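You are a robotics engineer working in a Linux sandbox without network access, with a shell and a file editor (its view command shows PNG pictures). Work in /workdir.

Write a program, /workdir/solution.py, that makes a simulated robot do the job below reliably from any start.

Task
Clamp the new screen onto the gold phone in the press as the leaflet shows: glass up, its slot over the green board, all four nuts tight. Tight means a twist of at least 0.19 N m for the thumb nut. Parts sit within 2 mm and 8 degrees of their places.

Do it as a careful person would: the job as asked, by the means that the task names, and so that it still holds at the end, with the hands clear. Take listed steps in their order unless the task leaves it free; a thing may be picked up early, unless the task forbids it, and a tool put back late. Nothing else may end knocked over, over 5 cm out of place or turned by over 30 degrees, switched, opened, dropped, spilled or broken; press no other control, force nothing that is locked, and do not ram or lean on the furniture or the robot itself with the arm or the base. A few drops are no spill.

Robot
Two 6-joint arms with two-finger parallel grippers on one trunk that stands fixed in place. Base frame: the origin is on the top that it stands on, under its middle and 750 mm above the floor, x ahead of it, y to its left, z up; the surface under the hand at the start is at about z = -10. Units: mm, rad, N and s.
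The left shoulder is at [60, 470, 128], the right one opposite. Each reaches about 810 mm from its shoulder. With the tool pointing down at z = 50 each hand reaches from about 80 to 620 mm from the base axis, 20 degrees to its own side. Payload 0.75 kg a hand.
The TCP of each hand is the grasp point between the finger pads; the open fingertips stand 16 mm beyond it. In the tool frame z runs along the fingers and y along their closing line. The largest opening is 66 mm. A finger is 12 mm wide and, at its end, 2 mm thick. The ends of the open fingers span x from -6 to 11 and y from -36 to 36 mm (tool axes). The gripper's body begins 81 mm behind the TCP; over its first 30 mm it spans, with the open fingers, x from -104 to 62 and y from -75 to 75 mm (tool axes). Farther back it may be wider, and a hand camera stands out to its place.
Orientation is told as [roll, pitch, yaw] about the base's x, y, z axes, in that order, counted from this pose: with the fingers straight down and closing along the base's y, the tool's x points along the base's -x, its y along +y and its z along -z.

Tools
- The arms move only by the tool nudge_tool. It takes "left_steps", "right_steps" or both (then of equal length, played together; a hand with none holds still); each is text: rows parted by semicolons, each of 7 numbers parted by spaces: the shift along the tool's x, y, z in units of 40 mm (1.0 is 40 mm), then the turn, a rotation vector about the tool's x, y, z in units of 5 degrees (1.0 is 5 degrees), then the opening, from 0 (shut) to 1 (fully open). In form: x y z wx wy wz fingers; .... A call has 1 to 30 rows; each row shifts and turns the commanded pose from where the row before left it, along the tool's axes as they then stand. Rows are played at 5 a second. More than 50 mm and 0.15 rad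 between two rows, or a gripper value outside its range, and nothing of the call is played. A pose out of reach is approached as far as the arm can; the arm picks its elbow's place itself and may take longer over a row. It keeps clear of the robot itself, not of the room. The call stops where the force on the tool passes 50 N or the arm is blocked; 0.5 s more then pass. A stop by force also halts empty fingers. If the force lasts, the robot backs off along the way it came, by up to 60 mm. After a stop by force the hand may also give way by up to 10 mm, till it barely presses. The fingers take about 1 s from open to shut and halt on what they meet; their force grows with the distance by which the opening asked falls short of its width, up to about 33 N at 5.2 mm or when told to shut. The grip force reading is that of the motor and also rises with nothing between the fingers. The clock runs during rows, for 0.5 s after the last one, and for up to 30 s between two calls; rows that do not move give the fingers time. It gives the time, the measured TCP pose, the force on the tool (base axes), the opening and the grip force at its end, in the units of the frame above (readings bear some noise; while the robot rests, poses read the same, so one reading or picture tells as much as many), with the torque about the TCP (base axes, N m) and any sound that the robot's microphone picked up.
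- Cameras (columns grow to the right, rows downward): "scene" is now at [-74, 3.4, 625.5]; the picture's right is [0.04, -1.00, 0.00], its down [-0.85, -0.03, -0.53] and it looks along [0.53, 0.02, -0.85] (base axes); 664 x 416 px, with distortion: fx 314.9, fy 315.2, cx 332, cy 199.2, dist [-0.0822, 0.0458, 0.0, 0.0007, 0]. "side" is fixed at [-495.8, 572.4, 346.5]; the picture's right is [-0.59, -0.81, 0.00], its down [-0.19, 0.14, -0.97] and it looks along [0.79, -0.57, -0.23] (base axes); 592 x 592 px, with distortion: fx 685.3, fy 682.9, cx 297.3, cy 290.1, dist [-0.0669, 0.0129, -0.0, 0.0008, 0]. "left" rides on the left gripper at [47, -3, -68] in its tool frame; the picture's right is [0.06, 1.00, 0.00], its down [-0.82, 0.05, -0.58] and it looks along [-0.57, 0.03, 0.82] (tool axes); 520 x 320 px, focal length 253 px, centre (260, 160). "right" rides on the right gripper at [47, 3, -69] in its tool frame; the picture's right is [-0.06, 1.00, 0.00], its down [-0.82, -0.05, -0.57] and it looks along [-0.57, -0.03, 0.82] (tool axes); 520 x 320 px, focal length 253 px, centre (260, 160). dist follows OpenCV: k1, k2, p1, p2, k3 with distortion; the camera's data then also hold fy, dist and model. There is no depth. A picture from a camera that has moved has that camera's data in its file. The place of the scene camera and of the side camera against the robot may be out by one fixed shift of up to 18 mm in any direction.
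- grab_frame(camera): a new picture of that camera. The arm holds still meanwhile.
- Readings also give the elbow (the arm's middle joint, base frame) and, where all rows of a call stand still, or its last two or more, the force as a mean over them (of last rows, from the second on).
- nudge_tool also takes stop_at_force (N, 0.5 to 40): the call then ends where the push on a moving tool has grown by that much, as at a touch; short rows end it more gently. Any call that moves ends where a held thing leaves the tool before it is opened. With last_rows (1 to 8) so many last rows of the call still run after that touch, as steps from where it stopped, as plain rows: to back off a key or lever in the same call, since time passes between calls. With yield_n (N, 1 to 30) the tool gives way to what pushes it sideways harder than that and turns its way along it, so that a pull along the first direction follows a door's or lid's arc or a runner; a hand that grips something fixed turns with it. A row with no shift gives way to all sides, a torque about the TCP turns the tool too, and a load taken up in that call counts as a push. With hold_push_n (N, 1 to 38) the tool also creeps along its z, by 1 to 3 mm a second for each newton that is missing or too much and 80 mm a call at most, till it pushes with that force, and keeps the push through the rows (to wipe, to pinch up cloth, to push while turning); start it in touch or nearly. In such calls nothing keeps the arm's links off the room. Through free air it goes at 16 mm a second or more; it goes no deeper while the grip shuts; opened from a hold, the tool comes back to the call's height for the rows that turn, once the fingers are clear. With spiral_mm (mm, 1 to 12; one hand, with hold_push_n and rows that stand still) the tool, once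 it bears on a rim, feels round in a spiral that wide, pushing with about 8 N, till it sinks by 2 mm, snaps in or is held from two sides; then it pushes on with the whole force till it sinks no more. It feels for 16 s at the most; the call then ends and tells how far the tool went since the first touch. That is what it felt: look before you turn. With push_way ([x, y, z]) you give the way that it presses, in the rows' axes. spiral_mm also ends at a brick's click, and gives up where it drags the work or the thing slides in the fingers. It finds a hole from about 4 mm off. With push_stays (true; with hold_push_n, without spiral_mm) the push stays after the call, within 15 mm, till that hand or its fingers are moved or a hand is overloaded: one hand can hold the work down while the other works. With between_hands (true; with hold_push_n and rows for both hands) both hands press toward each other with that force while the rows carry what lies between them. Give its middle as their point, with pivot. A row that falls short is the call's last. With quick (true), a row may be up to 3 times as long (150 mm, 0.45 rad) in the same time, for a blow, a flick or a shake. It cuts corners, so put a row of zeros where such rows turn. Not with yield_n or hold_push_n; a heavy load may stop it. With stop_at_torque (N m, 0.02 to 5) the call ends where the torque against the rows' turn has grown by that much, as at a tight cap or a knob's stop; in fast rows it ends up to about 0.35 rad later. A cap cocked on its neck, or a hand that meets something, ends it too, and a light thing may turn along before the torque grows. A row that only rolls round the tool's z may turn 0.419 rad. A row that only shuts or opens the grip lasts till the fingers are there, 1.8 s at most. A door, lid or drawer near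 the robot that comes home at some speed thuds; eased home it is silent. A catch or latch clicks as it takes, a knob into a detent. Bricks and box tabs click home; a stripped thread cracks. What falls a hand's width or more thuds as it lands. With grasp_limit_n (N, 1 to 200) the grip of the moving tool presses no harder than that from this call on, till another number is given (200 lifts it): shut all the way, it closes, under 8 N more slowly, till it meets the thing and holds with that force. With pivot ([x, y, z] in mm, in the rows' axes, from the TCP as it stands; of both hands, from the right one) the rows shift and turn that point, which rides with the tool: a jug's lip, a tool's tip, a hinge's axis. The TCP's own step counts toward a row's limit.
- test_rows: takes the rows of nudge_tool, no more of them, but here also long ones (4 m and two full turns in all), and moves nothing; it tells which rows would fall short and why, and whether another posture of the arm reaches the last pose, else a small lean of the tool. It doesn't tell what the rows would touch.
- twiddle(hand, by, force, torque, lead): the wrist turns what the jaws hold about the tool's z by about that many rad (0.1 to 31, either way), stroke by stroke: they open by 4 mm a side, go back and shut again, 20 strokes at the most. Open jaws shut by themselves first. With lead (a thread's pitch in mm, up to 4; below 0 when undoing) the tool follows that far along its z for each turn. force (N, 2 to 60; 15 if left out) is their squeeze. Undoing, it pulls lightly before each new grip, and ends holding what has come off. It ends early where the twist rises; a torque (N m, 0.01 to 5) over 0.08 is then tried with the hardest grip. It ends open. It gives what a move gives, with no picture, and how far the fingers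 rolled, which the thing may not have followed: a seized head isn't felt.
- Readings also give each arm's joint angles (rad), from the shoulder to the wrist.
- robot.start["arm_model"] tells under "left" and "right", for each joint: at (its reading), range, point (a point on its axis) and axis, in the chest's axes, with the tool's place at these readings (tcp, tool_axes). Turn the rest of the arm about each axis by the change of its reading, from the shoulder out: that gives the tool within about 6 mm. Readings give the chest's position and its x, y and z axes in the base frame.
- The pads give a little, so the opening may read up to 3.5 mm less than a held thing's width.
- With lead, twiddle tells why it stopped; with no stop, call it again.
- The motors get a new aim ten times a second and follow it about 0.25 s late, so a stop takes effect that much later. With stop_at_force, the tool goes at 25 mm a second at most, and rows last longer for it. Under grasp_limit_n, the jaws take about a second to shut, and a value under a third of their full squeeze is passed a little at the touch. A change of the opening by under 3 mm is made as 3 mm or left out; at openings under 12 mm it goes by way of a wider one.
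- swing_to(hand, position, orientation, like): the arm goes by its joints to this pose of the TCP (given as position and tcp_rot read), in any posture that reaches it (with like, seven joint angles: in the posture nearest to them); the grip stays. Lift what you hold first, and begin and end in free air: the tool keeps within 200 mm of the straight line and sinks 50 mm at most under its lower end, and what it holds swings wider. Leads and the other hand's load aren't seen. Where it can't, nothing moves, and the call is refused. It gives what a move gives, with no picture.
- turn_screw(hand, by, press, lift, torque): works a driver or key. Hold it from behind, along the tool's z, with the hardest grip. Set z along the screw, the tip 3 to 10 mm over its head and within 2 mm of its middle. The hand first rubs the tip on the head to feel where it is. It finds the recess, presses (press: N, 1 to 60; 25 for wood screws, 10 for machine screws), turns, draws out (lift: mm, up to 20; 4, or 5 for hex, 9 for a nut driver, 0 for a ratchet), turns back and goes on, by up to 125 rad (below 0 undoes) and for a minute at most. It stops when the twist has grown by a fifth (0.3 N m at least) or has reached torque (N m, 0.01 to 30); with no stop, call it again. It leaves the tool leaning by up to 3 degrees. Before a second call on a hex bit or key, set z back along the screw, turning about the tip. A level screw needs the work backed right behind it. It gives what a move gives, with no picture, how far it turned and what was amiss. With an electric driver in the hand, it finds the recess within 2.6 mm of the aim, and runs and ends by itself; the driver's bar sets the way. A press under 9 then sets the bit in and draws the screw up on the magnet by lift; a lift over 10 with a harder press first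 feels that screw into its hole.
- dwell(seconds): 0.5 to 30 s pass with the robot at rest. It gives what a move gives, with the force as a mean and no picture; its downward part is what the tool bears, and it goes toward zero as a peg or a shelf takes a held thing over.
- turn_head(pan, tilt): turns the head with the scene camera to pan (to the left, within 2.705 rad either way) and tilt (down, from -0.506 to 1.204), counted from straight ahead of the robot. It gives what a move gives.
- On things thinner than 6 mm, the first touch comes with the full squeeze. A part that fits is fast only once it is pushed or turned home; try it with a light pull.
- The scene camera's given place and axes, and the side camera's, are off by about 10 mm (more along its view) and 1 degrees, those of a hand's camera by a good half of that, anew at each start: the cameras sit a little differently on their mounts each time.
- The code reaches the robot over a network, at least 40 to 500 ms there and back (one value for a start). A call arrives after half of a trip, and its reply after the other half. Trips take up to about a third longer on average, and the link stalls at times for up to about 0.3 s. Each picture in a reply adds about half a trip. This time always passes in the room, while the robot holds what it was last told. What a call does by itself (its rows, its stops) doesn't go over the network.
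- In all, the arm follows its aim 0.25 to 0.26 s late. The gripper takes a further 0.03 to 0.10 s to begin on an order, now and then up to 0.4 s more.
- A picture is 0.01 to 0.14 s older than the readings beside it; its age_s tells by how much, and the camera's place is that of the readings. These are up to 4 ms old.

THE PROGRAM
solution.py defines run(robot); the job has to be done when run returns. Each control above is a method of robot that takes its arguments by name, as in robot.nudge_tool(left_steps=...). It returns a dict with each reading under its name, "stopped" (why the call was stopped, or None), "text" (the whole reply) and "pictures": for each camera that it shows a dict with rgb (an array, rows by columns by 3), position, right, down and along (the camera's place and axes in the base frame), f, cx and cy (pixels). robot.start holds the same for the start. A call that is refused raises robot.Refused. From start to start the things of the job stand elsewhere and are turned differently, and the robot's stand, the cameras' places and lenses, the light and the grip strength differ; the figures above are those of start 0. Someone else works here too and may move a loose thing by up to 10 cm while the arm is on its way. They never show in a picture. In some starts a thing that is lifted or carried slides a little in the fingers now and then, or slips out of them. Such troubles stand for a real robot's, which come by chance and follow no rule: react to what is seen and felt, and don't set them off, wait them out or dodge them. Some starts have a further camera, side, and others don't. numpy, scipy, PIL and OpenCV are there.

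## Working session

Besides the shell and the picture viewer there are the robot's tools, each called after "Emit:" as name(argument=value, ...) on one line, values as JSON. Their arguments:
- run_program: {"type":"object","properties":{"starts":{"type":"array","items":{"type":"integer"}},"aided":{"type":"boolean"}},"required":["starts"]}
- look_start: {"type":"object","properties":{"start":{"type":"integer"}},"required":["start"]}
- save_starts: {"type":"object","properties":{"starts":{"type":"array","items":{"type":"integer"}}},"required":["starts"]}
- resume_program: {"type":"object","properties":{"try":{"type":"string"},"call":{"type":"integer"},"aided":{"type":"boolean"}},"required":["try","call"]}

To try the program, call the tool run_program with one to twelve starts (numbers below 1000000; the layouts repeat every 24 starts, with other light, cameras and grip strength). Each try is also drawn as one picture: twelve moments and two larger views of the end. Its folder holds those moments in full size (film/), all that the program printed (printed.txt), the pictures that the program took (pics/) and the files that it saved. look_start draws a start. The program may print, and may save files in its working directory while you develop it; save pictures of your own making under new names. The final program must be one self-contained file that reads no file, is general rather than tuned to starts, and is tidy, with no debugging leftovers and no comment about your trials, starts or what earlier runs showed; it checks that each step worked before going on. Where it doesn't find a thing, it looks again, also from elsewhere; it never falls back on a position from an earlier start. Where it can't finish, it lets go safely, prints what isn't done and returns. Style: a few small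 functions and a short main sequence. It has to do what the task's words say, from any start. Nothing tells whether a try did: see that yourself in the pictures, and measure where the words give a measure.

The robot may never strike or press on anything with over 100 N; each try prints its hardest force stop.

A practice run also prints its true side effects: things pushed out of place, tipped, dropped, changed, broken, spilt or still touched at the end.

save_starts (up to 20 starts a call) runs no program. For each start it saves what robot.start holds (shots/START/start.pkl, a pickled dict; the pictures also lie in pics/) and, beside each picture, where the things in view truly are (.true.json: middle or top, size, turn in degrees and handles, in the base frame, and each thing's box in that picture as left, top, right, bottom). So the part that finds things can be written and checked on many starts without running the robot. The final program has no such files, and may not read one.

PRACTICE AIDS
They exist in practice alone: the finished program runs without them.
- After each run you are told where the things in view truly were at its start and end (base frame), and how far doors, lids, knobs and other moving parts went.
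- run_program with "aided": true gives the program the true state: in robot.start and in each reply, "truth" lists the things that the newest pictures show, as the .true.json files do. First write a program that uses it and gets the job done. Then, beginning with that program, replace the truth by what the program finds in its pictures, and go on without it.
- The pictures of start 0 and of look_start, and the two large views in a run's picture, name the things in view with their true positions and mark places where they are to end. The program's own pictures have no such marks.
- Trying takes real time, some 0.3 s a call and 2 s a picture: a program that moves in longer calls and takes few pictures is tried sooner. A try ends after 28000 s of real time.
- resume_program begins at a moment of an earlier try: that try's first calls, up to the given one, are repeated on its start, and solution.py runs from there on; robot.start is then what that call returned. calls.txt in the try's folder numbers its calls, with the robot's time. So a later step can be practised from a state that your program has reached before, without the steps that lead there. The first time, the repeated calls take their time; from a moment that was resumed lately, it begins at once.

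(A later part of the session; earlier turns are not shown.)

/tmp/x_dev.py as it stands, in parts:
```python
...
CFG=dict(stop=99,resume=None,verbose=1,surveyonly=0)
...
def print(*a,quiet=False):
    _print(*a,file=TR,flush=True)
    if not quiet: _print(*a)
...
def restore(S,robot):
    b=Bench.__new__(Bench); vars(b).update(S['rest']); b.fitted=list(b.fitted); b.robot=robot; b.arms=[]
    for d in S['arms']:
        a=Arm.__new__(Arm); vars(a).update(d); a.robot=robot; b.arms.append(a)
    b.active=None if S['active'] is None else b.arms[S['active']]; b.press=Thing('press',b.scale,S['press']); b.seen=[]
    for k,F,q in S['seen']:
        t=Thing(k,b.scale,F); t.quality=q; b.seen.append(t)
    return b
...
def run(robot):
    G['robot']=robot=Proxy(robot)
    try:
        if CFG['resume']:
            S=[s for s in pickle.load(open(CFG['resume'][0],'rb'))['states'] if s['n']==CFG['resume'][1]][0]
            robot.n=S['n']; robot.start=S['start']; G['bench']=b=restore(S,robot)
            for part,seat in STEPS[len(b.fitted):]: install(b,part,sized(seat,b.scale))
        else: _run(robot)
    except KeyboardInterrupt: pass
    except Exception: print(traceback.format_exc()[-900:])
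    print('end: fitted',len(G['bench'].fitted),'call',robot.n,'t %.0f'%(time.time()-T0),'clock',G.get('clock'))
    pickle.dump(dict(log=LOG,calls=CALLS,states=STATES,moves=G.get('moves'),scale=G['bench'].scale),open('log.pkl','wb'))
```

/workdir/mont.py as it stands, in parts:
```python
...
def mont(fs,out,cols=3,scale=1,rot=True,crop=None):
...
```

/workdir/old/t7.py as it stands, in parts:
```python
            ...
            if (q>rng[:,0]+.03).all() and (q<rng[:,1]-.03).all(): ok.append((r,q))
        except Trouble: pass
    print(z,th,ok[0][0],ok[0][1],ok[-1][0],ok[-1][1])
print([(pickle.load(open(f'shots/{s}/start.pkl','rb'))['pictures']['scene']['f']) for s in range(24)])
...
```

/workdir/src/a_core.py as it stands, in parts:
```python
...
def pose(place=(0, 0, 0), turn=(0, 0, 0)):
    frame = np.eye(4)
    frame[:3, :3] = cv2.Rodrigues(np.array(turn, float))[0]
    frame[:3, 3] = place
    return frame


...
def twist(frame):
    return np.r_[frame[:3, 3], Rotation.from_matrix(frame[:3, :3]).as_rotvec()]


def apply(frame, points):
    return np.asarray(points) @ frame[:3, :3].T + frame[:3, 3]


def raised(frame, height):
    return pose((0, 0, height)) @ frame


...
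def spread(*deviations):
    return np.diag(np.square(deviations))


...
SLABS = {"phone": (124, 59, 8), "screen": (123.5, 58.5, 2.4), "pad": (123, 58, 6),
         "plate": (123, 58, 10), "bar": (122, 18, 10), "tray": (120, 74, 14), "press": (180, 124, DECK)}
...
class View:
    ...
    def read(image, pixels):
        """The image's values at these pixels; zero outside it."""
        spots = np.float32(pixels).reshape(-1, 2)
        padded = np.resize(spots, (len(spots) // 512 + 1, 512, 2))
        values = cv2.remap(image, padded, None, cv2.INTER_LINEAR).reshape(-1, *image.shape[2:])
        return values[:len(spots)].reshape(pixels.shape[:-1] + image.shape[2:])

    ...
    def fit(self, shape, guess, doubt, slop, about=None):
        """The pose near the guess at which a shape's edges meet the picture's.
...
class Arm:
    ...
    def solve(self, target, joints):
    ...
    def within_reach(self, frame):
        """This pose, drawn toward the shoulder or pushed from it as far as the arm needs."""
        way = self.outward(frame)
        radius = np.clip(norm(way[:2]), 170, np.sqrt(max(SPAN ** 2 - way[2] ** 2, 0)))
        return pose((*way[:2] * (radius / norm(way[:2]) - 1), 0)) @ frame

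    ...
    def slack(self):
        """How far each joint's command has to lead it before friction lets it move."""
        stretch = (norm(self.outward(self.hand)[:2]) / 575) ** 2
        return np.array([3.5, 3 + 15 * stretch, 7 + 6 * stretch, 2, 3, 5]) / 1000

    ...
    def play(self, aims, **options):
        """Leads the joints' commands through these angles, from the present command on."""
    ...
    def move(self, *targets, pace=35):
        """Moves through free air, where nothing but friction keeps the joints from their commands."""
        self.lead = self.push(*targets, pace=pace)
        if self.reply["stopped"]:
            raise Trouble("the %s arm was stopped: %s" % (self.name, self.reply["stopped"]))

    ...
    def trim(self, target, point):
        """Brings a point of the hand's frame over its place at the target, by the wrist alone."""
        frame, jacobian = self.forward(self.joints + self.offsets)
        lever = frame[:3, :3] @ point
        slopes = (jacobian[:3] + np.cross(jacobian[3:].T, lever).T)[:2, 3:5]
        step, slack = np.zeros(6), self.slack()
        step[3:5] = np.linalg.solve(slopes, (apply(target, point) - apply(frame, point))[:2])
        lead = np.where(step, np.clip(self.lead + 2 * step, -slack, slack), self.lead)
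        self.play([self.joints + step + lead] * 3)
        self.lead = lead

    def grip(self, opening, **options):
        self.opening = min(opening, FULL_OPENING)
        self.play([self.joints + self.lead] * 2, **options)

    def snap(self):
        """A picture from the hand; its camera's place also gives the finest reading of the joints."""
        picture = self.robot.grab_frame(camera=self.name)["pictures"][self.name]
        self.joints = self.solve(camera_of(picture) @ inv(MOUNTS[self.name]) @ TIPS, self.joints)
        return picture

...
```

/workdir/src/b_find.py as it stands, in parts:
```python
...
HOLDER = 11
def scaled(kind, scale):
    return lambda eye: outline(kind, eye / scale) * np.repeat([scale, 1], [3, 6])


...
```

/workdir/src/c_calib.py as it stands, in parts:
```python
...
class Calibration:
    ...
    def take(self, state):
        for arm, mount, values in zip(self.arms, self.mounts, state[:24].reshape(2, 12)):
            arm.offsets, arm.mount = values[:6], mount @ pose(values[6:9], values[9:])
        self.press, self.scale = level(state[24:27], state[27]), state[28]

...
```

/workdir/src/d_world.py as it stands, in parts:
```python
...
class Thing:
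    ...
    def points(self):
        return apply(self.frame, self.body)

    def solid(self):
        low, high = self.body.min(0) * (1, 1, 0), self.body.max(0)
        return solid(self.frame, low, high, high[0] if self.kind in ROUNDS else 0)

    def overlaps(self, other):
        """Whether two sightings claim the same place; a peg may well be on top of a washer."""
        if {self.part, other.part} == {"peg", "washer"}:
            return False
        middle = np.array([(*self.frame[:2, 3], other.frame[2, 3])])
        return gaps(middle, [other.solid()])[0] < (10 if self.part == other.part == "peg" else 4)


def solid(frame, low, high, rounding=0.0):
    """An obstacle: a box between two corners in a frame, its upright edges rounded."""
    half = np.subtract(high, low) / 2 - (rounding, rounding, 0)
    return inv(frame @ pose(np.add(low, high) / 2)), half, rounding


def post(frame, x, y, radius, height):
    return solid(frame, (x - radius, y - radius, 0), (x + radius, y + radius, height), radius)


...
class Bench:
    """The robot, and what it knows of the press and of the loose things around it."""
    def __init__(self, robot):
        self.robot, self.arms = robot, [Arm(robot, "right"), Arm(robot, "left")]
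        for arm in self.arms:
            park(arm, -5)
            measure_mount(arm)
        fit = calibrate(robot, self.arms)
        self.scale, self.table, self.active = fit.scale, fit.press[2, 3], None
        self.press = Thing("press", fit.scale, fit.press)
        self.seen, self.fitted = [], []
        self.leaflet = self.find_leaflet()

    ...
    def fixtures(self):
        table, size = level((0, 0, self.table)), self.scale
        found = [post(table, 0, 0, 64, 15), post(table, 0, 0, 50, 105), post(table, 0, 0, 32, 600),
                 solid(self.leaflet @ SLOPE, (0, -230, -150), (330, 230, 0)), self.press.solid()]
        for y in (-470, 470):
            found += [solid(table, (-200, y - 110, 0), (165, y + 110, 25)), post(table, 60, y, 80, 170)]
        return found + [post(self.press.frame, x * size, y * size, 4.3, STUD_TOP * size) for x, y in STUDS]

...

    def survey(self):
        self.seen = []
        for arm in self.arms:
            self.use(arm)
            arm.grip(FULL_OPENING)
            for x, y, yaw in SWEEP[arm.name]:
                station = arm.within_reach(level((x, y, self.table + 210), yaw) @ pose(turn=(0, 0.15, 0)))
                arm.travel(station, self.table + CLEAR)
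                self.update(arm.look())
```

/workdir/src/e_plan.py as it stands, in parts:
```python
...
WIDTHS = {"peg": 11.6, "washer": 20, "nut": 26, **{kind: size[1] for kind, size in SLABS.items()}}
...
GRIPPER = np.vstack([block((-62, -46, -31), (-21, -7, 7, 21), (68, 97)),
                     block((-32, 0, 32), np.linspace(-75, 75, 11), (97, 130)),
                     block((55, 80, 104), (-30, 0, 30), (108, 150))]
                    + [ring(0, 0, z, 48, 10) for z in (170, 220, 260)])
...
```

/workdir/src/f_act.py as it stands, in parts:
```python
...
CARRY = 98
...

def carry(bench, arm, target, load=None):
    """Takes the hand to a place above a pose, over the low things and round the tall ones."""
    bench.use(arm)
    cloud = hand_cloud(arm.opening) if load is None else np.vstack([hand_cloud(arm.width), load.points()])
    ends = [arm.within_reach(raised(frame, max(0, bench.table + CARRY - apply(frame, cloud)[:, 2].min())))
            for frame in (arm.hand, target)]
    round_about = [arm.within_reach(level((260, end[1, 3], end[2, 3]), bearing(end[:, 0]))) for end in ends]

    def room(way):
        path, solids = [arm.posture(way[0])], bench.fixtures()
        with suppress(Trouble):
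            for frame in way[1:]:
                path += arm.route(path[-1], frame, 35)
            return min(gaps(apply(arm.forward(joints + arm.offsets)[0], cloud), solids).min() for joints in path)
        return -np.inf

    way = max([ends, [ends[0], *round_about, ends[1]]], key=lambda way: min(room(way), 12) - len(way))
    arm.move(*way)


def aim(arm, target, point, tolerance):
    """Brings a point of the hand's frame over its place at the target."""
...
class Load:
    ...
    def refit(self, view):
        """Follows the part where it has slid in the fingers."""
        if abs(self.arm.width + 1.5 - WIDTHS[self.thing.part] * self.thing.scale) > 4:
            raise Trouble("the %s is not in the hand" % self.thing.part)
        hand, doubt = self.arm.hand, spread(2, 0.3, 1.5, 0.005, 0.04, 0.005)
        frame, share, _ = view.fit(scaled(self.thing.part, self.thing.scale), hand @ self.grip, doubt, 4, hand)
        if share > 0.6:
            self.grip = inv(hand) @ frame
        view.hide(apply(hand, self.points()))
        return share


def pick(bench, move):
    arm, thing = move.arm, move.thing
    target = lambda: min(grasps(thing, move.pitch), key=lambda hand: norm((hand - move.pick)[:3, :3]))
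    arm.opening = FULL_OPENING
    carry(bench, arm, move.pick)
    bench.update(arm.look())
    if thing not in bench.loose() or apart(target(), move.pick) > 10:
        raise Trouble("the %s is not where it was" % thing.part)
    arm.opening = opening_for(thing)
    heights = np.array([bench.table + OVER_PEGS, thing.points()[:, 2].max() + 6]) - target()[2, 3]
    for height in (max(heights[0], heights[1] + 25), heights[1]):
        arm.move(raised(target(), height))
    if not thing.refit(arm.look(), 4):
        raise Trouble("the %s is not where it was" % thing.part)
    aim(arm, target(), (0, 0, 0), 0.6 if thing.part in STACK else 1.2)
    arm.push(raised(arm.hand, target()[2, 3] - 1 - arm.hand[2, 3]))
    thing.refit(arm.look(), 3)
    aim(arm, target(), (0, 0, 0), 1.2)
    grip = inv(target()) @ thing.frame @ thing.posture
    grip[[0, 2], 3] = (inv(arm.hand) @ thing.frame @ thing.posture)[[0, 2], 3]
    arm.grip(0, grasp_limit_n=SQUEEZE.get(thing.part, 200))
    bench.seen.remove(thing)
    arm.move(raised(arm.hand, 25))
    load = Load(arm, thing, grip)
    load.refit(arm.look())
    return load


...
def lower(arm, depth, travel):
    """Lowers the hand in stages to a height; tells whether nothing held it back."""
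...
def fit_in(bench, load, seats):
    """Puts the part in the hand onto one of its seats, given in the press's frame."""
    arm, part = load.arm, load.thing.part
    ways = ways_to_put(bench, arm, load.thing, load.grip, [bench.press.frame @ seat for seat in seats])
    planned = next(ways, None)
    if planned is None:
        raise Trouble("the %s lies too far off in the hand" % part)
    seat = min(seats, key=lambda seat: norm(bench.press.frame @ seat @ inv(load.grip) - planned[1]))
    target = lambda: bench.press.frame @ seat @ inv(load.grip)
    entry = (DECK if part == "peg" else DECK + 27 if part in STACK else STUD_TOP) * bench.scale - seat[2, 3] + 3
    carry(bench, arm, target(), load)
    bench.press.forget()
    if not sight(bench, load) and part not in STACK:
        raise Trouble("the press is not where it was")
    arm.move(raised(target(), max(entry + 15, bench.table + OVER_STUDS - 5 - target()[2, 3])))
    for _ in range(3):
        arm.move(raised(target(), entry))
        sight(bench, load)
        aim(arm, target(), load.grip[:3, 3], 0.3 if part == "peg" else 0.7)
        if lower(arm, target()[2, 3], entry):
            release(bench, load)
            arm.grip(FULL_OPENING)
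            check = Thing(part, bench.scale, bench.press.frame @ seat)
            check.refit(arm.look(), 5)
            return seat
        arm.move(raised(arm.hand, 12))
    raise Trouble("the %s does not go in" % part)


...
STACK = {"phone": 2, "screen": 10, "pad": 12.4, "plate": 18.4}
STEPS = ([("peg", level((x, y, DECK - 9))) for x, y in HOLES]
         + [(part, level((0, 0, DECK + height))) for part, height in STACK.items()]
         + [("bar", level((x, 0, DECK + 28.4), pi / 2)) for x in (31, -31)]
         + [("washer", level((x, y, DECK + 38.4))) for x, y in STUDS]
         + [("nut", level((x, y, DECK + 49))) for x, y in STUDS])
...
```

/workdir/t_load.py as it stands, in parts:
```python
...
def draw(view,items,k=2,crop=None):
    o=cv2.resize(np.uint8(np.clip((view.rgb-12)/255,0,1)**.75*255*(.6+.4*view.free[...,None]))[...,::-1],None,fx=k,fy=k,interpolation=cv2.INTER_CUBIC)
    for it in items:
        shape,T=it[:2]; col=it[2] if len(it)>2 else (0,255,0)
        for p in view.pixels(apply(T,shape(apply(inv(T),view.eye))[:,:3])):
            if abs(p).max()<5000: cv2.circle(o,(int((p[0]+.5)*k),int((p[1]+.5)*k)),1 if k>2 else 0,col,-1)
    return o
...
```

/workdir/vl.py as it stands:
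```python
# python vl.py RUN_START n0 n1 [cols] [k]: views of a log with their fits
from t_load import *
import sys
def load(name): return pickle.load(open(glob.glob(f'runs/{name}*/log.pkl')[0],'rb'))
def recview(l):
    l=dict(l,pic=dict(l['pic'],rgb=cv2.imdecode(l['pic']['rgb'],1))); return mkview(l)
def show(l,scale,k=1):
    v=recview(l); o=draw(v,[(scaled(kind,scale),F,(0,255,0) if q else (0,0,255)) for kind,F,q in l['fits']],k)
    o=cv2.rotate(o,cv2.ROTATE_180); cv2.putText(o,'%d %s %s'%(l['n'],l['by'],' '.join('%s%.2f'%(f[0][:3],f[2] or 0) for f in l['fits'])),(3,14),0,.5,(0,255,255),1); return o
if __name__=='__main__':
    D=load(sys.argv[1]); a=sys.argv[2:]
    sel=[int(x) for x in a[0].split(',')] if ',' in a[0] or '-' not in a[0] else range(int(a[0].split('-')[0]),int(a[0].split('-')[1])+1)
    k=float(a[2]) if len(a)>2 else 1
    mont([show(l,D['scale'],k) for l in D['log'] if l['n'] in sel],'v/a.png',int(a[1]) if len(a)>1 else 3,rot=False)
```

Emit:
run_program(starts=[17,4], aided=true)

```text
start 17: the program ran to its end; ended at 114 s after 69 calls; force stops 0; side effects: none; picture: runs/016_start17/film.png
truly, at the start (base frame, mm): press base middle [283.0, -45.0, 30.0], turned -92.0 degrees; brass peg middle [339.0, 108.0, 11.0], turned -125.0 degrees; brass peg middle [177.0, -16.0, 11.0], turned -6.0 degrees; brass peg middle [386.0, -13.0, 11.0], turned -120.0 degrees; brass peg middle [84.0, 130.0, 11.0], turned -56.0 degrees; brass peg middle [468.0, 16.0, 11.0], turned -67.0 degrees; brass peg middle [115.0, -45.0, 11.0], turned -115.0 degrees; gold phone middle [129.0, -214.0, -3.0], turned -60.0 degrees; new screen middle [275.0, -284.0, 4.0], turned 15.0 degrees; blue rubber pad middle [247.0, -419.0, -4.0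], turned 96.0 degrees; pressure plate middle [433.0, -466.0, -2.0], turned -107.0 degrees; red clamp bar middle [452.0, -187.0, -2.0], turned -178.0 degrees; red clamp bar middle [385.0, -304.0, -2.0], turned -170.0 degrees; yellow washer middle [424.0, -63.0, -4.0], turned -21.0 degrees; yellow washer middle [71.0, 138.0, -4.0], turned -25.0 degrees; yellow washer middle [132.0, 154.0, -4.0], turned 63.0 degrees
truly, at the end (base frame, mm): press base middle [283.0, -45.0, 30.0], turned -92.0 degrees; brass peg middle [339.0, 108.0, 11.0], turned -125.0 degrees; brass peg middle [177.0, -16.0, 11.0], turned -6.0 degrees; brass peg middle [386.0, -13.0, 11.0], turned -120.0 degrees; brass peg middle [84.0, 130.0, 11.0], turned -56.0 degrees; brass peg middle [468.0, 16.0, 11.0], turned -67.0 degrees; brass peg middle [115.0, -45.0, 11.0], turned -115.0 degrees; gold phone middle [129.0, -214.0, -3.0], turned -60.0 degrees; new screen middle [275.0, -284.0, 4.0], turned 15.0 degrees; blue rubber pad middle [247.0, -419.0, -4.0], turned 96.0 degrees; pressure plate middle [433.0, -466.0, -2.0], turned -107.0 degrees; red clamp bar middle [452.0, -187.0, -2.0], turned -178.0 degrees; red clamp bar middle [385.0, -304.0, -2.0], turned -170.0 degrees; yellow washer middle [424.0, -63.0, -4.0], turned -21.0 degrees; yellow washer middle [71.0, 138.0, -4.0], turned -25.0 degrees; yellow washer middle [132.0, 154.0, -4.0], turned 63.0 degrees
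model-read [ 0.1  1.3 -2.  -0.4  0.7 -0.2]
20 [17.3 20.2 18.2] | 22 [18.3 20.4 18.8] | 24 [21.9 20.1 17.9] | 26 [22.2 24.7 27.8] | 28 [26.  24.9 29.1] | 30 [28.7 24.8 27.1] | 32 [28.7 29.4 33.4] | 30 [28.7 29.4 33.4] | 28 [28.5 29.2 34.2] | 26 [28.6 25.2 23.6] | 24 [28.7 25.2 23.5] | 22 [27.4 25.2 23.9] | 20 [26.6 25.2 23.9] | 18 [26.8 21.6 11.8] | 16 [23.7 21.7 12.6] | 14 [23.7 14.4  9.9] | 22 [23.1 19.7 11.5] | 16 [20.4 20.  17. ] | 22 [20.3 19.9 16.9] | 14 [20.8 13.  20. ] | 24 [20.7 21.2 26.4] | 12 [19.  12.7 11.8] | 30 [30.3 26.7 28.7] | 10 [15.2 11.9 14.5] | 30 [30.  27.8 21.8] | 0 [6.  0.1 5.8] | 
dither 0 [ 1.2 17.1 -1.6 -0.2 -9.1 -7.2] coarse [-0.7 -1.   1.4 -0.9 -0.2  0.4]
dither 2 [ 2.7  8.8  0.1  2.5 -3.8 -7.3] coarse [-0.6 -0.3 -0.4 -0.4 -1.  -0.1]
dither 4 [ 4.5 13.7 -1.6 -0.1 -1.4 -4.3] coarse [ 0.  -0.   0.8 -1.  -0.9 -0.7]
dither 0 [ 2.3 12.3 -1.7  1.2 -1.7 -9. ] coarse [-0.4  0.3 -0.3 -1.2 -0.3 -0.5]
dither -3 [  2.4  10.9  -7.1   0.4  -3.5 -11.3] coarse [ 0.4 -0.5  0.5 -1.4 -0.4  1. ]
dither 5 [-0.2 12.2 -7.5  1.7 -3.6 -8.9] coarse [ 0.4 -0.7  0.8 -2.2 -0.8  1.5]
dither 1 [ 1.1 12.3 -5.5  2.6 -2.2 -7. ] coarse [ 0.1 -1.   1.5 -1.7 -1.8  0.7]

start 4: the program ran to its end; ended at 82 s after 69 calls; force stops 0; side effects: none; picture: runs/016_start4/film.png
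truly, at the start (base frame, mm): press base middle [245.0, -78.0, 29.0], turned -95.0 degrees; brass peg middle [429.0, 153.0, 10.0], turned -156.0 degrees; brass peg middle [128.0, 207.0, 10.0], turned -93.0 degrees; brass peg middle [332.0, 102.0, 10.0], turned 103.0 degrees; brass peg middle [100.0, 74.0, 10.0], turned 91.0 degrees; brass peg middle [369.0, 1.0, 10.0], turned -179.0 degrees; brass peg middle [322.0, 151.0, 10.0], turned -160.0 degrees; gold phone middle [325.0, -245.0, -5.0], turned -27.0 degrees; new screen middle [126.0, -258.0, 3.0], turned -3.0 degrees; blue rubber pad middle [210.0, -558.0, -6.0], turned -91.0 degrees; pressure plate middle [408.0, -482.0, -4.0], turned -1.0 degrees; red clamp bar middle [365.0, -105.0, -4.0], turned -8.0 degrees; red clamp bar middle [64.0, -112.0, -4.0], turned 65.0 degrees; yellow washer middle [295.0, 245.0, -6.0], turned -149.0 degrees; yellow washer middle [432.0, -66.0, -6.0], turned -31.0 degrees; yellow washer middle [93.0, 13.0, -6.0], turned 161.0 degrees
truly, at the end (base frame, mm): press base middle [245.0, -78.0, 29.0], turned -95.0 degrees; brass peg middle [429.0, 153.0, 10.0], turned -156.0 degrees; brass peg middle [128.0, 207.0, 10.0], turned -93.0 degrees; brass peg middle [332.0, 102.0, 10.0], turned 103.0 degrees; brass peg middle [100.0, 74.0, 10.0], turned 91.0 degrees; brass peg middle [369.0, 1.0, 10.0], turned -179.0 degrees; brass peg middle [322.0, 151.0, 10.0], turned -160.0 degrees; gold phone middle [325.0, -245.0, -5.0], turned -27.0 degrees; new screen middle [126.0, -258.0, 3.0], turned -3.0 degrees; blue rubber pad middle [210.0, -558.0, -6.0], turned -91.0 degrees; pressure plate middle [408.0, -482.0, -4.0], turned -1.0 degrees; red clamp bar middle [365.0, -105.0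, -4.0], turned -8.0 degrees; red clamp bar middle [64.0, -112.0, -4.0], turned 65.0 degrees; yellow washer middle [295.0, 245.0, -6.0], turned -149.0 degrees; yellow washer middle [432.0, -66.0, -6.0], turned -31.0 degrees; yellow washer middle [93.0, 13.0, -6.0], turned 161.0 degrees
model-read [-1.6 -0.4  1.9  2.5 -1.2 -2.2]
20 [20.  14.8 25.7] | 22 [20.  14.9 25.7] | 24 [24.5 14.6 25.7] | 26 [24.  22.4 34.6] | 28 [27.1 22.6 34.2] | 30 [29.6 22.8 34.1] | 32 [32.4 22.5 33. ] | 30 [32.4 22.5 33. ] | 28 [32.4 22.5 31.1] | 26 [32.2 22.9 30.8] | 24 [32.2 22.6 30.9] | 22 [32.3 16.6 31.9] | 20 [30.9 16.6 31.9] | 18 [26.7 16.6 23.4] | 16 [22.9 16.7 22.6] | 14 [22.8 10.9 18.8] | 22 [22.8 18.4 22.8] | 16 [23.4 12.4 19.3] | 22 [22.9 12.5 23.3] | 14 [22.3 12.4 23.1] | 24 [22.3 20.2 27.7] | 12 [20.4 10.  16.5] | 30 [28.  25.9 30.3] | 10 [17.5  7.7 15.4] | 30 [30.8 23.3 30.2] | 0 [5.8 1.8 8.4] | 
dither 0 [  4.2  13.5 -14.2  -3.1   5.5  -7.1] coarse [ 0.9 -0.7  1.3 -2.8 -0.4  1.7]
dither 2 [  2.8  14.9 -13.1  -2.8   6.3 -10.1] coarse [ 0.7 -0.8  0.7 -2.5 -0.2  0.9]
dither 4 [  4.7  15.5 -12.9  -4.    1.7  -7.7] coarse [ 0.9  0.4 -1.2 -3.1  1.3  0.5]
dither 0 [  4.6  18.5 -22.4  -1.8   2.9  -9.3] coarse [ 0.2  0.9 -1.8 -2.3  1.6  0.4]
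dither -3 [  4.6  14.6 -15.2  -1.4   4.7 -10.1] coarse [ 1.   1.3 -1.3 -3.9  1.8  2.3]
dither 5 [  5.   15.7 -12.6  -1.7   1.5  -5.3] coarse [ 0.1  0.9 -1.2 -2.   1.3  1.6]
dither 1 [  6.   17.9 -16.1  -2.3   1.9  -6.8] coarse [ 0.9  0.1  0.1 -2.4  0.   1.1]
```

```bash
cd /workdir
python - <<'E'
s=open('src/a_core.py').read()
s=s.replace("7 + 6 * stretch, 2, 3, 5]) / 1000","7 + 6 * stretch, 1.5, 1.5, 4]) / 1000")
a=s.index("        step, slack = np.zeros(6), self.slack()"); b=s.index("    def grip(")
s=s[:a]+'''        step = np.zeros(6)
        step[3:5] = np.linalg.solve(slopes, (apply(target, point) - apply(frame, point))[:2])
        lead = self.lead
        self.play([self.joints + lead + step] * 3)
        self.lead = lead
        self.snap()

'''+s[b:]
open('src/a_core.py','w').write(s)
s=open('src/f_act.py').read()
s=s.replace("0.3 if part == \"peg\" else 0.7)","0.7 if part == \"peg\" else 1)")
s=s.replace("0.6 if thing.part in STACK else 1.2)","0.8 if thing.part in STACK else 1.5)")
s=s.replace("    aim(arm, target(), (0, 0, 0), 1.2)\n","    aim(arm, target(), (0, 0, 0), 1.5)\n")
s=s.replace("        if lower(arm, target()[2, 3], entry):","        if lower(arm, target()[2, 3] + max(0, load.grip[2, 3]), entry):")
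open('src/f_act.py','w').write(s)
E
./dev "stop=16,resume=('/workdir/runs/013_start17/log.pkl',251)"
```

```text
1196 solution.py
```

Emit:
resume_program(try="013_start17", call=251, aided=true)

```text
start 17: the program ran to its end; ended at 616 s after 75 calls; force stops 0; side effects: none; picture: runs/017_start17/film.png
truly, at the start (base frame, mm): press base middle [283.0, -45.0, 30.0], turned -92.0 degrees; brass peg middle [339.0, 108.0, 11.0], turned -125.0 degrees; brass peg middle [177.0, -16.0, 11.0], turned -6.0 degrees; brass peg middle [386.0, -13.0, 11.0], turned -120.0 degrees; brass peg middle [84.0, 130.0, 11.0], turned -56.0 degrees; brass peg middle [468.0, 16.0, 11.0], turned -67.0 degrees; brass peg middle [115.0, -45.0, 11.0], turned -115.0 degrees; gold phone middle [129.0, -214.0, -3.0], turned -60.0 degrees; new screen middle [275.0, -284.0, 4.0], turned 15.0 degrees; blue rubber pad middle [247.0, -419.0, -4.0], turned 96.0 degrees; pressure plate middle [433.0, -466.0, -2.0], turned -107.0 degrees; red clamp bar middle [452.0, -187.0, -2.0], turned -178.0 degrees; red clamp bar middle [385.0, -304.0, -2.0], turned -170.0 degrees; yellow washer middle [424.0, -63.0, -4.0], turned -21.0 degrees; yellow washer middle [71.0, 138.0, -4.0], turned -25.0 degrees; yellow washer middle [132.0, 154.0, -4.0], turned 63.0 degrees
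truly, at the end (base frame, mm): press base middle [283.0, -45.0, 30.0], turned -92.0 degrees; brass peg middle [285.0, 27.0, 16.0], turned -108.0 degrees; brass peg middle [323.0, 6.0, 16.0], turned 22.0 degrees; brass peg middle [243.0, -96.0, 16.0], turned -46.0 degrees; brass peg middle [319.0, -99.0, 16.0], turned -85.0 degrees; brass peg middle [280.0, -118.0, 16.0], turned -38.0 degrees; brass peg middle [246.0, 9.0, 16.0], turned -177.0 degrees; gold phone middle [283.0, -46.0, 15.0], turned -92.0 degrees; new screen middle [283.0, -46.0, 20.0], turned -92.0 degrees; blue rubber pad middle [284.0, -47.0, 24.0], turned 88.0 degrees; pressure plate middle [433.0, -466.0, -2.0], turned -107.0 degrees; red clamp bar middle [452.0, -187.0, -2.0], turned -178.0 degrees; red clamp bar middle [385.0, -304.0, -2.0], turned -170.0 degrees; yellow washer middle [424.0, -63.0, -4.0], turned -21.0 degrees; yellow washer middle [71.0, 138.0, -4.0], turned -25.0 degrees; yellow washer middle [132.0, 154.0, -4.0], turned 63.0 degrees
   TROUBLE 326 pick the plate is not where it was
Traceback (most recent call last):
  File "solution.py", line 1191, in run
    for part,seat in STEPS[len(b.fitted):]: install(b,part,sized(seat,b.scale))
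                                            ~~~~~~~^^^^^^^^^^^^^^^^^^^^^^^^^^^^
  File "solution.py", line 1137, in new
    o=old(*a,**k)
  File "solution.py", line 1098, in install
    load = pick(bench, move)
  File "solution.py", line 997, in pick
    raise Trouble("the %s is not where it was" % thing.part)
<run_path>.Trouble: the plate is not where it was

end: fitted 9 call 326 t 113 clock None
```

```bash
cd /workdir; cat runs/017_start17/trace.txt | cut -c1-110 | grep -v "move z\|refit press\|grip 6[56]" | sed -n '8,75p'; python vl.py 017 297,300,305,311,324,326 3 1;  python - <<'E'
from vl import *
print([ (l['n'],l['by']) for l in load('017')['log']][-14:])
E
```

```text
      263 load 0.84 [-2.3 -0.5  0.6] pitch 0.3
      266 load 0.80 [-2.4 -0.5  0.6] pitch 0.4
      268 trim [-0.3  1.1] -> [-0.3 -0.4]
      269 lower z35.8 [ 0.3 -0.7  1.1  0.  -0.1 -0.1] F [1.5 0.8 2.2]
      270 lower z25.0 [ 0.3 -0.6  1.3  0.  -0.2 -0. ] F [1.1 1.3 2.2]
      271 lower z14.2 [ 0.8 -0.2  4.   0.1 -0.3  0. ] F [2.1 1.1 4.8]
      275 refit phone 0.96 [-0.3 -0.2  1.3 -0.1 -0.   0. ] z18.4
step 7 screen call 275 t 34
   275 screen [ 283. -280.] q1.00 right 0 cost 2.8 
      280 refit screen 0.96 [ 0.7 -0.6  0.5  0.  -0.1  0. ] z11.7
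      281 pick z8.7 [-0.   0.4 -0.1 -0.1 -0.1  0.1] F [2.1 0.4 3.7]
      282 refit screen 0.97 [ 0.3 -0.2  0.3  0.  -0.   0. ] z12.0
      283 grip 61.4 10.5
      285 load 0.93 [-1.7 -0.5  3.6] pitch -0.4
      288 load 0.92 [-1.7 -0.6  3.6] pitch -0.4
      291 load 0.94 [-1.8 -0.6  3.7] pitch -0.4
      292 lower z34.5 [ 0.5  0.9  0.8  0.  -0.1  0. ] F [-0.1  1.   2.3]
      293 lower z22.5 [ 1.   1.2  4.2  0.3 -0.2 -0.1] F [0.6 0.6 7. ]
      297 refit screen 1.00 [-0.7  0.7  0.4  0.  -0.   0. ] z25.9
step 8 pad call 297 t 71
   297 pad [ 256. -412.] q1.00 right 0 cost 2.0 
      303 refit pad 1.00 [ 0.6 -0.2  0.3 -0.1 -0.  -0.1] z1.2
      304 pick z0.2 [ 0.8 -0.1  1.8 -0.  -0.2  0. ] F [-0.9  0.3 12.8]
      305 refit pad 1.00 [ 0.   0.1 -0.1  0.  -0.   0. ] z1.1
      306 grip 60.5 7.2
      308 load 0.98 [ 1.3 -0.5 -3.2] pitch 0.1
      310 load 0.98 [ 1.5 -0.5 -3.4] pitch 0.3
      313 load 0.98 [ 1.6 -0.5 -3.3] pitch 0.2
      315 trim [-1.2  1. ] -> [-0.8  0.3]
      316 lower z39.2 [ 0.  -0.5  2.5  0.1 -0.1  0. ] F [0.4 2.2 4.5]
      317 lower z28.5 [ 1.3  0.1  3.8  0.4 -0.6  0.1] F [0.7 1.8 5.1]
      321 refit pad 0.89 [ 0.2 -1.9  0.6  0.   0.  -0.1] z28.8
step 9 plate call 321 t 107
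   321 plate [ 284. -279.] q1.00 right 0 cost 1.6 
      326 refit plate 0.00 [ 0.  0.  0. -0. -0. -0.] z2.9
   TROUBLE 326 pick the plate is not where it was
Traceback (most recent call last):
  File "solution.py", line 1191, in run
    for part,seat in STEPS[len(b.fitted):]: install(b,part,sized(seat,b.scale))
                                            ~~~~~~~^^^^^^^^^^^^^^^^^^^^^^^^^^^^
  File "solution.py", line 1137, in new
    o=old(*a,**k)
  File "solution.py", line 1098, in install
    load = pick(bench, move)
  File "solution.py", line 997, in pick
    raise Trouble("the %s is not where it was" % thing.part)
<run_path>.Trouble: the plate is not where it was

end: fitted 9 call 326 t 113 clock None
[(282, 'pick'), (285, 'pick'), (288, 'sight'), (291, 'sight'), (297, 'fit_in'), (300, 'pick'), (303, 'pick'), (305, 'pick'), (308, 'pick'), (310, 'sight'), (313, 'sight'), (321, 'fit_in'), (323, 'pick'), (326, 'pick')]
```

View /workdir/v/a.png

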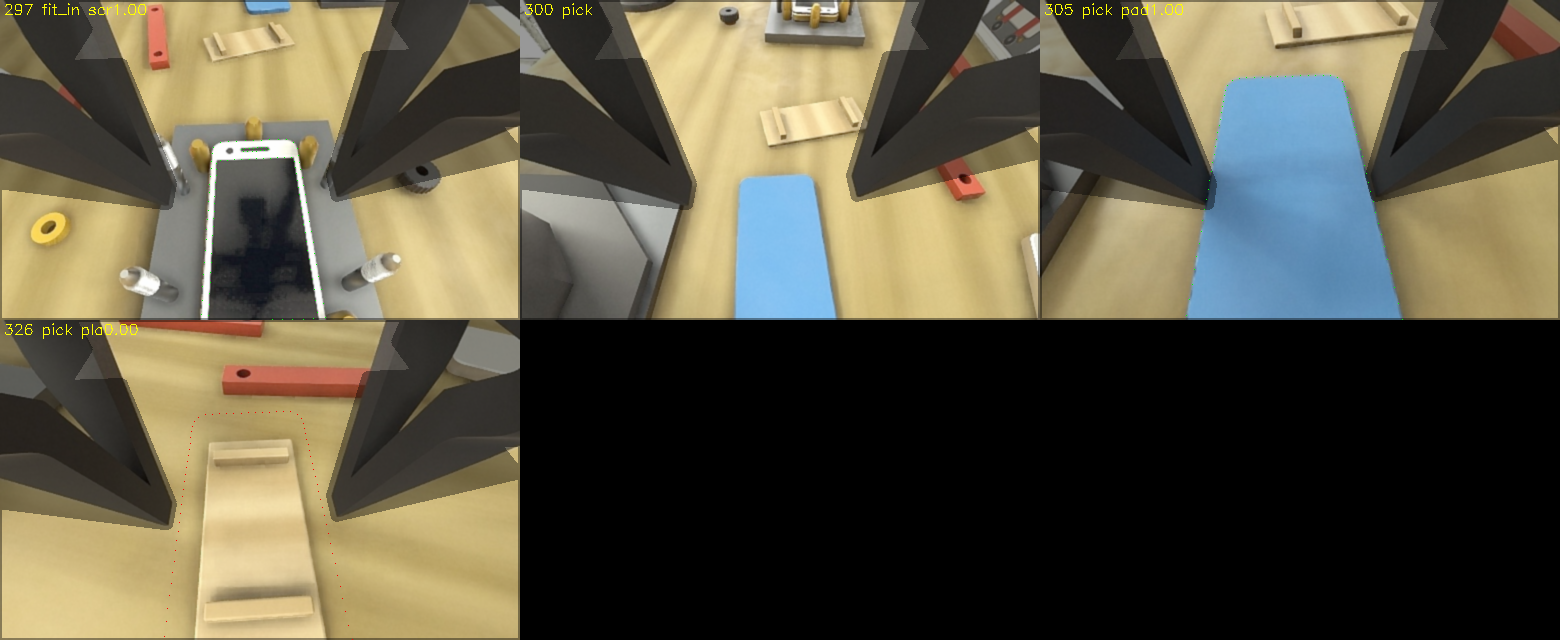

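```bash
cd /workdir; python - <<'E'
from vl import *
D=load('017'); ims=[]
for l in D['log']:
    if l['n'] in (305,308):
        v=recview(l); F=l['fits'][0][1]
        o=draw(v,[(scaled('pad',D['scale']),F,(0,0,255))],3)[::-1,::-1][150:960,400:1200]; ims.append(o)
        print(twist(inv(l['hand'])@F)*[1,1,1,57,57,57],l['width'])
mont(ims,'v/a.png',2,rot=False)
E
```

```text
[-2.61  1.1  -0.73 -0.01  0.14  0.05] 65.3
[ 1.26 -0.48 -3.16 -0.11  0.14 -0.17] 58.9
```

View /workdir/v/a.png

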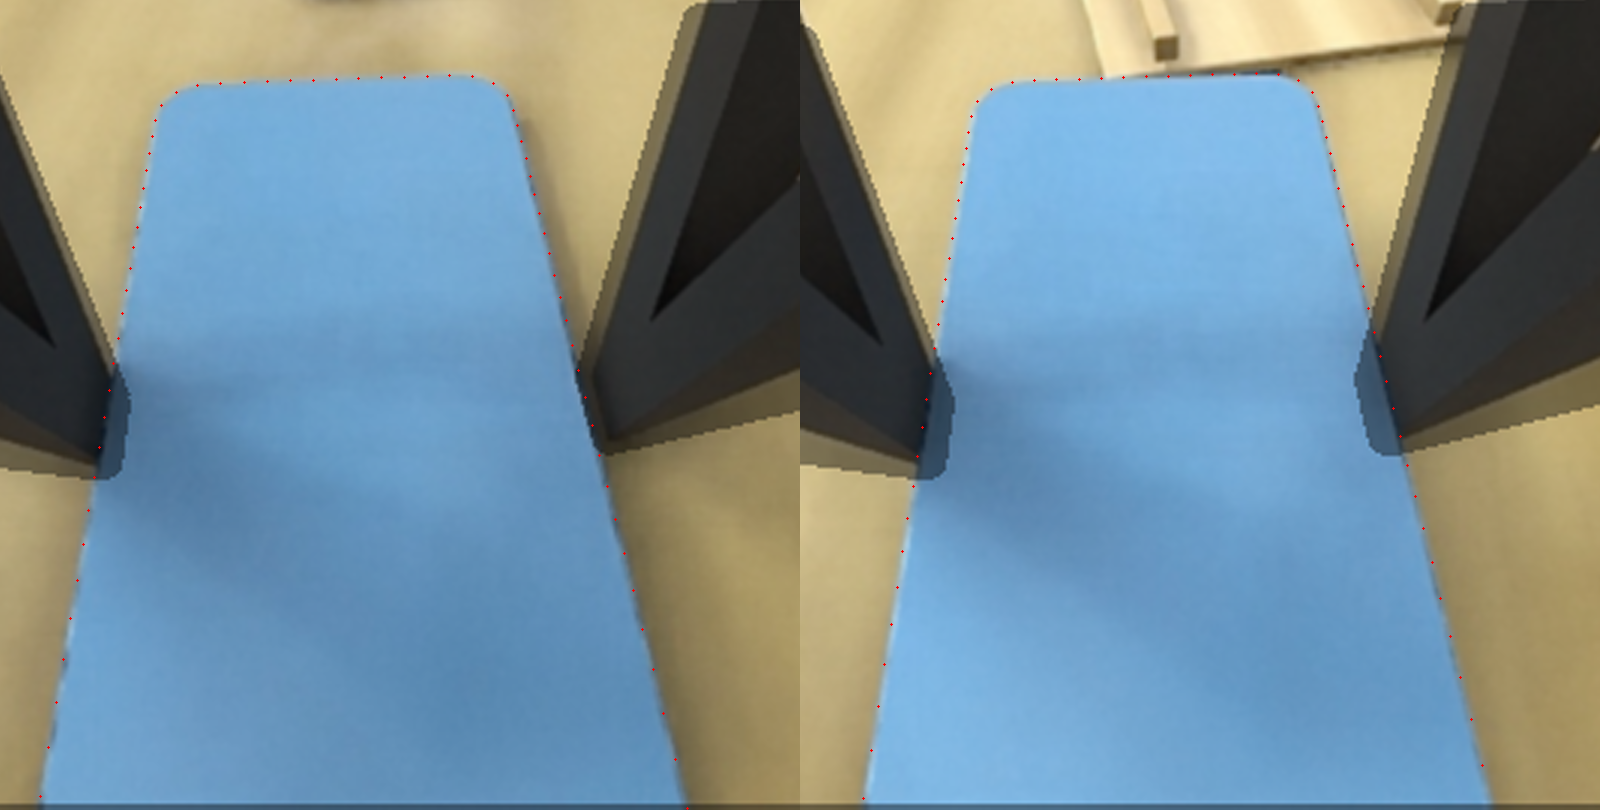

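```bash
cd /workdir
python - <<'E'
s=open('src/f_act.py').read()
s=s.replace('''        hand, doubt = self.arm.hand, spread(2, 0.3, 1.5, 0.005, 0.04, 0.005)
        frame, share, _ = view.fit(scaled(self.thing.part, self.thing.scale), hand @ self.grip, doubt, 4, hand)
''','''        part, scale = self.thing.part, self.thing.scale
        squashed = (self.arm.width + 0.6) / WIDTHS[part] if part == "pad" else scale
        hand, doubt = self.arm.hand, spread(2, 0.3, 1, 0.005, 0.02, 0.005)
        frame, share, _ = view.fit(scaled(part, (scale, squashed, scale)), hand @ self.grip, doubt, 4, hand)
''')
s=s.replace("    bench.seen.remove(thing)\n","    bench.take(thing)\n")
s=s.replace('''    carry(bench, arm, move.pick)
''','''    carry(bench, arm, move.pick @ pose((-35 * (thing.part in SLABS), 0, 0)))
''')
s=s.replace('''    for height in (max(heights[0], heights[1] + 25), heights[1]):
        arm.move(raised(target(), height))
''','''    arm.move(above(bench, arm, target()), raised(target(), max(heights[0], heights[1] + 25)))
    arm.move(raised(target(), heights[1]))
''')
s=s.replace('''def carry(bench, arm, target, load=None):''','''def above(bench, arm, frame, load=None):
    """The nearest pose over this one at which the hand and its load clear the low things."""
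    cloud = GRIPPER if load is None else np.vstack([GRIPPER, load.points()])
    lowest = min(frame[2, 3], apply(frame, cloud)[:, 2].min())
    return arm.within_reach(raised(frame, max(0, bench.table + CARRY - lowest)))


def carry(bench, arm, target, load=None):''')
s=s.replace('''    ends = [arm.within_reach(raised(frame, max(0, bench.table + CARRY - apply(frame, cloud)[:, 2].min())))
            for frame in (arm.hand, target)]
''','''    ends = [above(bench, arm, frame, load) for frame in (arm.hand, target)]
''')
open('src/f_act.py','w').write(s)
s=open('src/b_find.py').read()
s=s.replace("np.repeat([scale, 1], [3, 6])","np.r_[np.ones(3) * scale, np.ones(6)]")
open('src/b_find.py','w').write(s)
s=open('src/d_world.py').read()
s=s.replace("        self.seen, self.fitted = [], []\n","        self.seen, self.fitted, self.cradle = [], [], []\n")
s=s.replace('''        return found + [post(self.press''','''        return found + self.cradle + [post(self.press''')
s=s.replace('''    def survey(self):''','''    def take(self, thing):
        """Notes that a thing has left its place; the screen leaves its cradle there."""
        self.seen = [other for other in self.seen if not other.overlaps(thing)]
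        if thing.kind == "screen" and not self.cradle:
            self.cradle = [solid(thing.frame, (-58, -25, -HOLDER), (58, 25, 0))]

    def survey(self):''')
open('src/d_world.py','w').write(s)
s=open('x_dev.py').read()
s=s.replace("b=Bench.__new__(Bench); vars(b)","b=Bench.__new__(Bench); b.cradle=[]; vars(b)")
s=s.replace("            for part,seat in STEPS[len(b.fitted):]","            exec(CFG.get('fix',''))\n            for part,seat in STEPS[len(b.fitted):]")
s=s.replace("except Exception: print(traceback.format_exc()[-900:])","except Trouble: pass\n    except Exception: print(traceback.format_exc()[-900:])")
open('x_dev.py','w').write(s)
s=open('t17.py').read()
s=s.replace("b.active=None","b.active=None;b.cradle=[]")
open('t17.py','w').write(s)
E
./dev "stop=16,resume=('/workdir/runs/017_start17/log.pkl',321),fix='b.seen=[t for t in b.seen if t.kind!=\"plate\" or t.frame[1,3]<-400]'"
```

```text
1212 solution.py
```

Emit:
resume_program(try="017_start17", call=321, aided=true)

```text
start 17: the program ran to its end; ended at 774 s after 93 calls; force stops 0; side effects: press washer0 is still touched; picture: runs/018_start17/film.png
truly, at the start (base frame, mm): press base middle [283.0, -45.0, 30.0], turned -92.0 degrees; brass peg middle [339.0, 108.0, 11.0], turned -125.0 degrees; brass peg middle [177.0, -16.0, 11.0], turned -6.0 degrees; brass peg middle [386.0, -13.0, 11.0], turned -120.0 degrees; brass peg middle [84.0, 130.0, 11.0], turned -56.0 degrees; brass peg middle [468.0, 16.0, 11.0], turned -67.0 degrees; brass peg middle [115.0, -45.0, 11.0], turned -115.0 degrees; gold phone middle [129.0, -214.0, -3.0], turned -60.0 degrees; new screen middle [275.0, -284.0, 4.0], turned 15.0 degrees; blue rubber pad middle [247.0,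 -419.0, -4.0], turned 96.0 degrees; pressure plate middle [433.0, -466.0, -2.0], turned -107.0 degrees; red clamp bar middle [452.0, -187.0, -2.0], turned -178.0 degrees; red clamp bar middle [385.0, -304.0, -2.0], turned -170.0 degrees; yellow washer middle [424.0, -63.0, -4.0], turned -21.0 degrees; yellow washer middle [71.0, 138.0, -4.0], turned -25.0 degrees; yellow washer middle [132.0, 154.0, -4.0], turned 63.0 degrees
truly, at the end (base frame, mm): press base middle [283.0, -45.0, 30.0], turned -92.0 degrees; brass peg middle [285.0, 28.0, 16.0], turned -106.0 degrees; brass peg middle [323.0, 6.0, 16.0], turned 22.0 degrees; brass peg middle [243.0, -96.0, 16.0], turned -46.0 degrees; brass peg middle [319.0, -99.0, 16.0], turned -85.0 degrees; brass peg middle [280.0, -117.0, 16.0], turned -17.0 degrees; brass peg middle [246.0, 9.0, 16.0], turned -177.0 degrees; gold phone middle [283.0, -45.0, 15.0], turned -92.0 degrees; new screen middle [282.0, -45.0, 20.0], turned -92.0 degrees; blue rubber pad middle [283.0, -44.0, 24.0], turned 88.0 degrees; pressure plate middle [282.0, -43.0, 33.0], turned -92.0 degrees; red clamp bar middle [282.0, -78.0, 43.0], turned 88.0 degrees; red clamp bar middle [283.0, -13.0, 43.0], turned 88.0 degrees; yellow washer middle [429.0, -68.0, -4.0], turned -23.0 degrees; yellow washer middle [71.0, 138.0, -4.0], turned -25.0 degrees; yellow washer middle [132.0, 154.0, -4.0], turned 63.0 degrees
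^^^^^^^^^^^^^^^^^
  File "solution.py", line 1151, in new
    o=old(*a,**k)
  File "solution.py", line 467, in push
    self.play(aims + aims[-1:] * 3, **options)
    ~~~~~~~~~^^^^^^^^^^^^^^^^^^^^^^^^^^^^^^^^^
  File "solution.py", line 454, in play
    self.note(self.robot.nudge_tool(**{self.name + "_steps": self.rows(part)}, **options))
              ~~~~~~~~~~~~~~~~~~~~~^^^^^^^^^^^^^^^^^^^^^^^^^^^^^^^^^^^^^^^^^^^^^^^^^^^^^^
  File "solution.py", line 1140, in f
    s.n+=1; o=getattr(s.r,k)(**a); G['clock']=o.get('clock'); CALLS.append((s.n,k,a,{x:y for x,y in o.items() if x not in('pictures','truth')}))
              ~~~~~~~~~~~~~~^^^^^
           ~~~~~~~~~~~~^^
Refused: row 1 steps farther than a row can; nothing moved

end: fitted 12 call 414 t 229 clock 772.7
```

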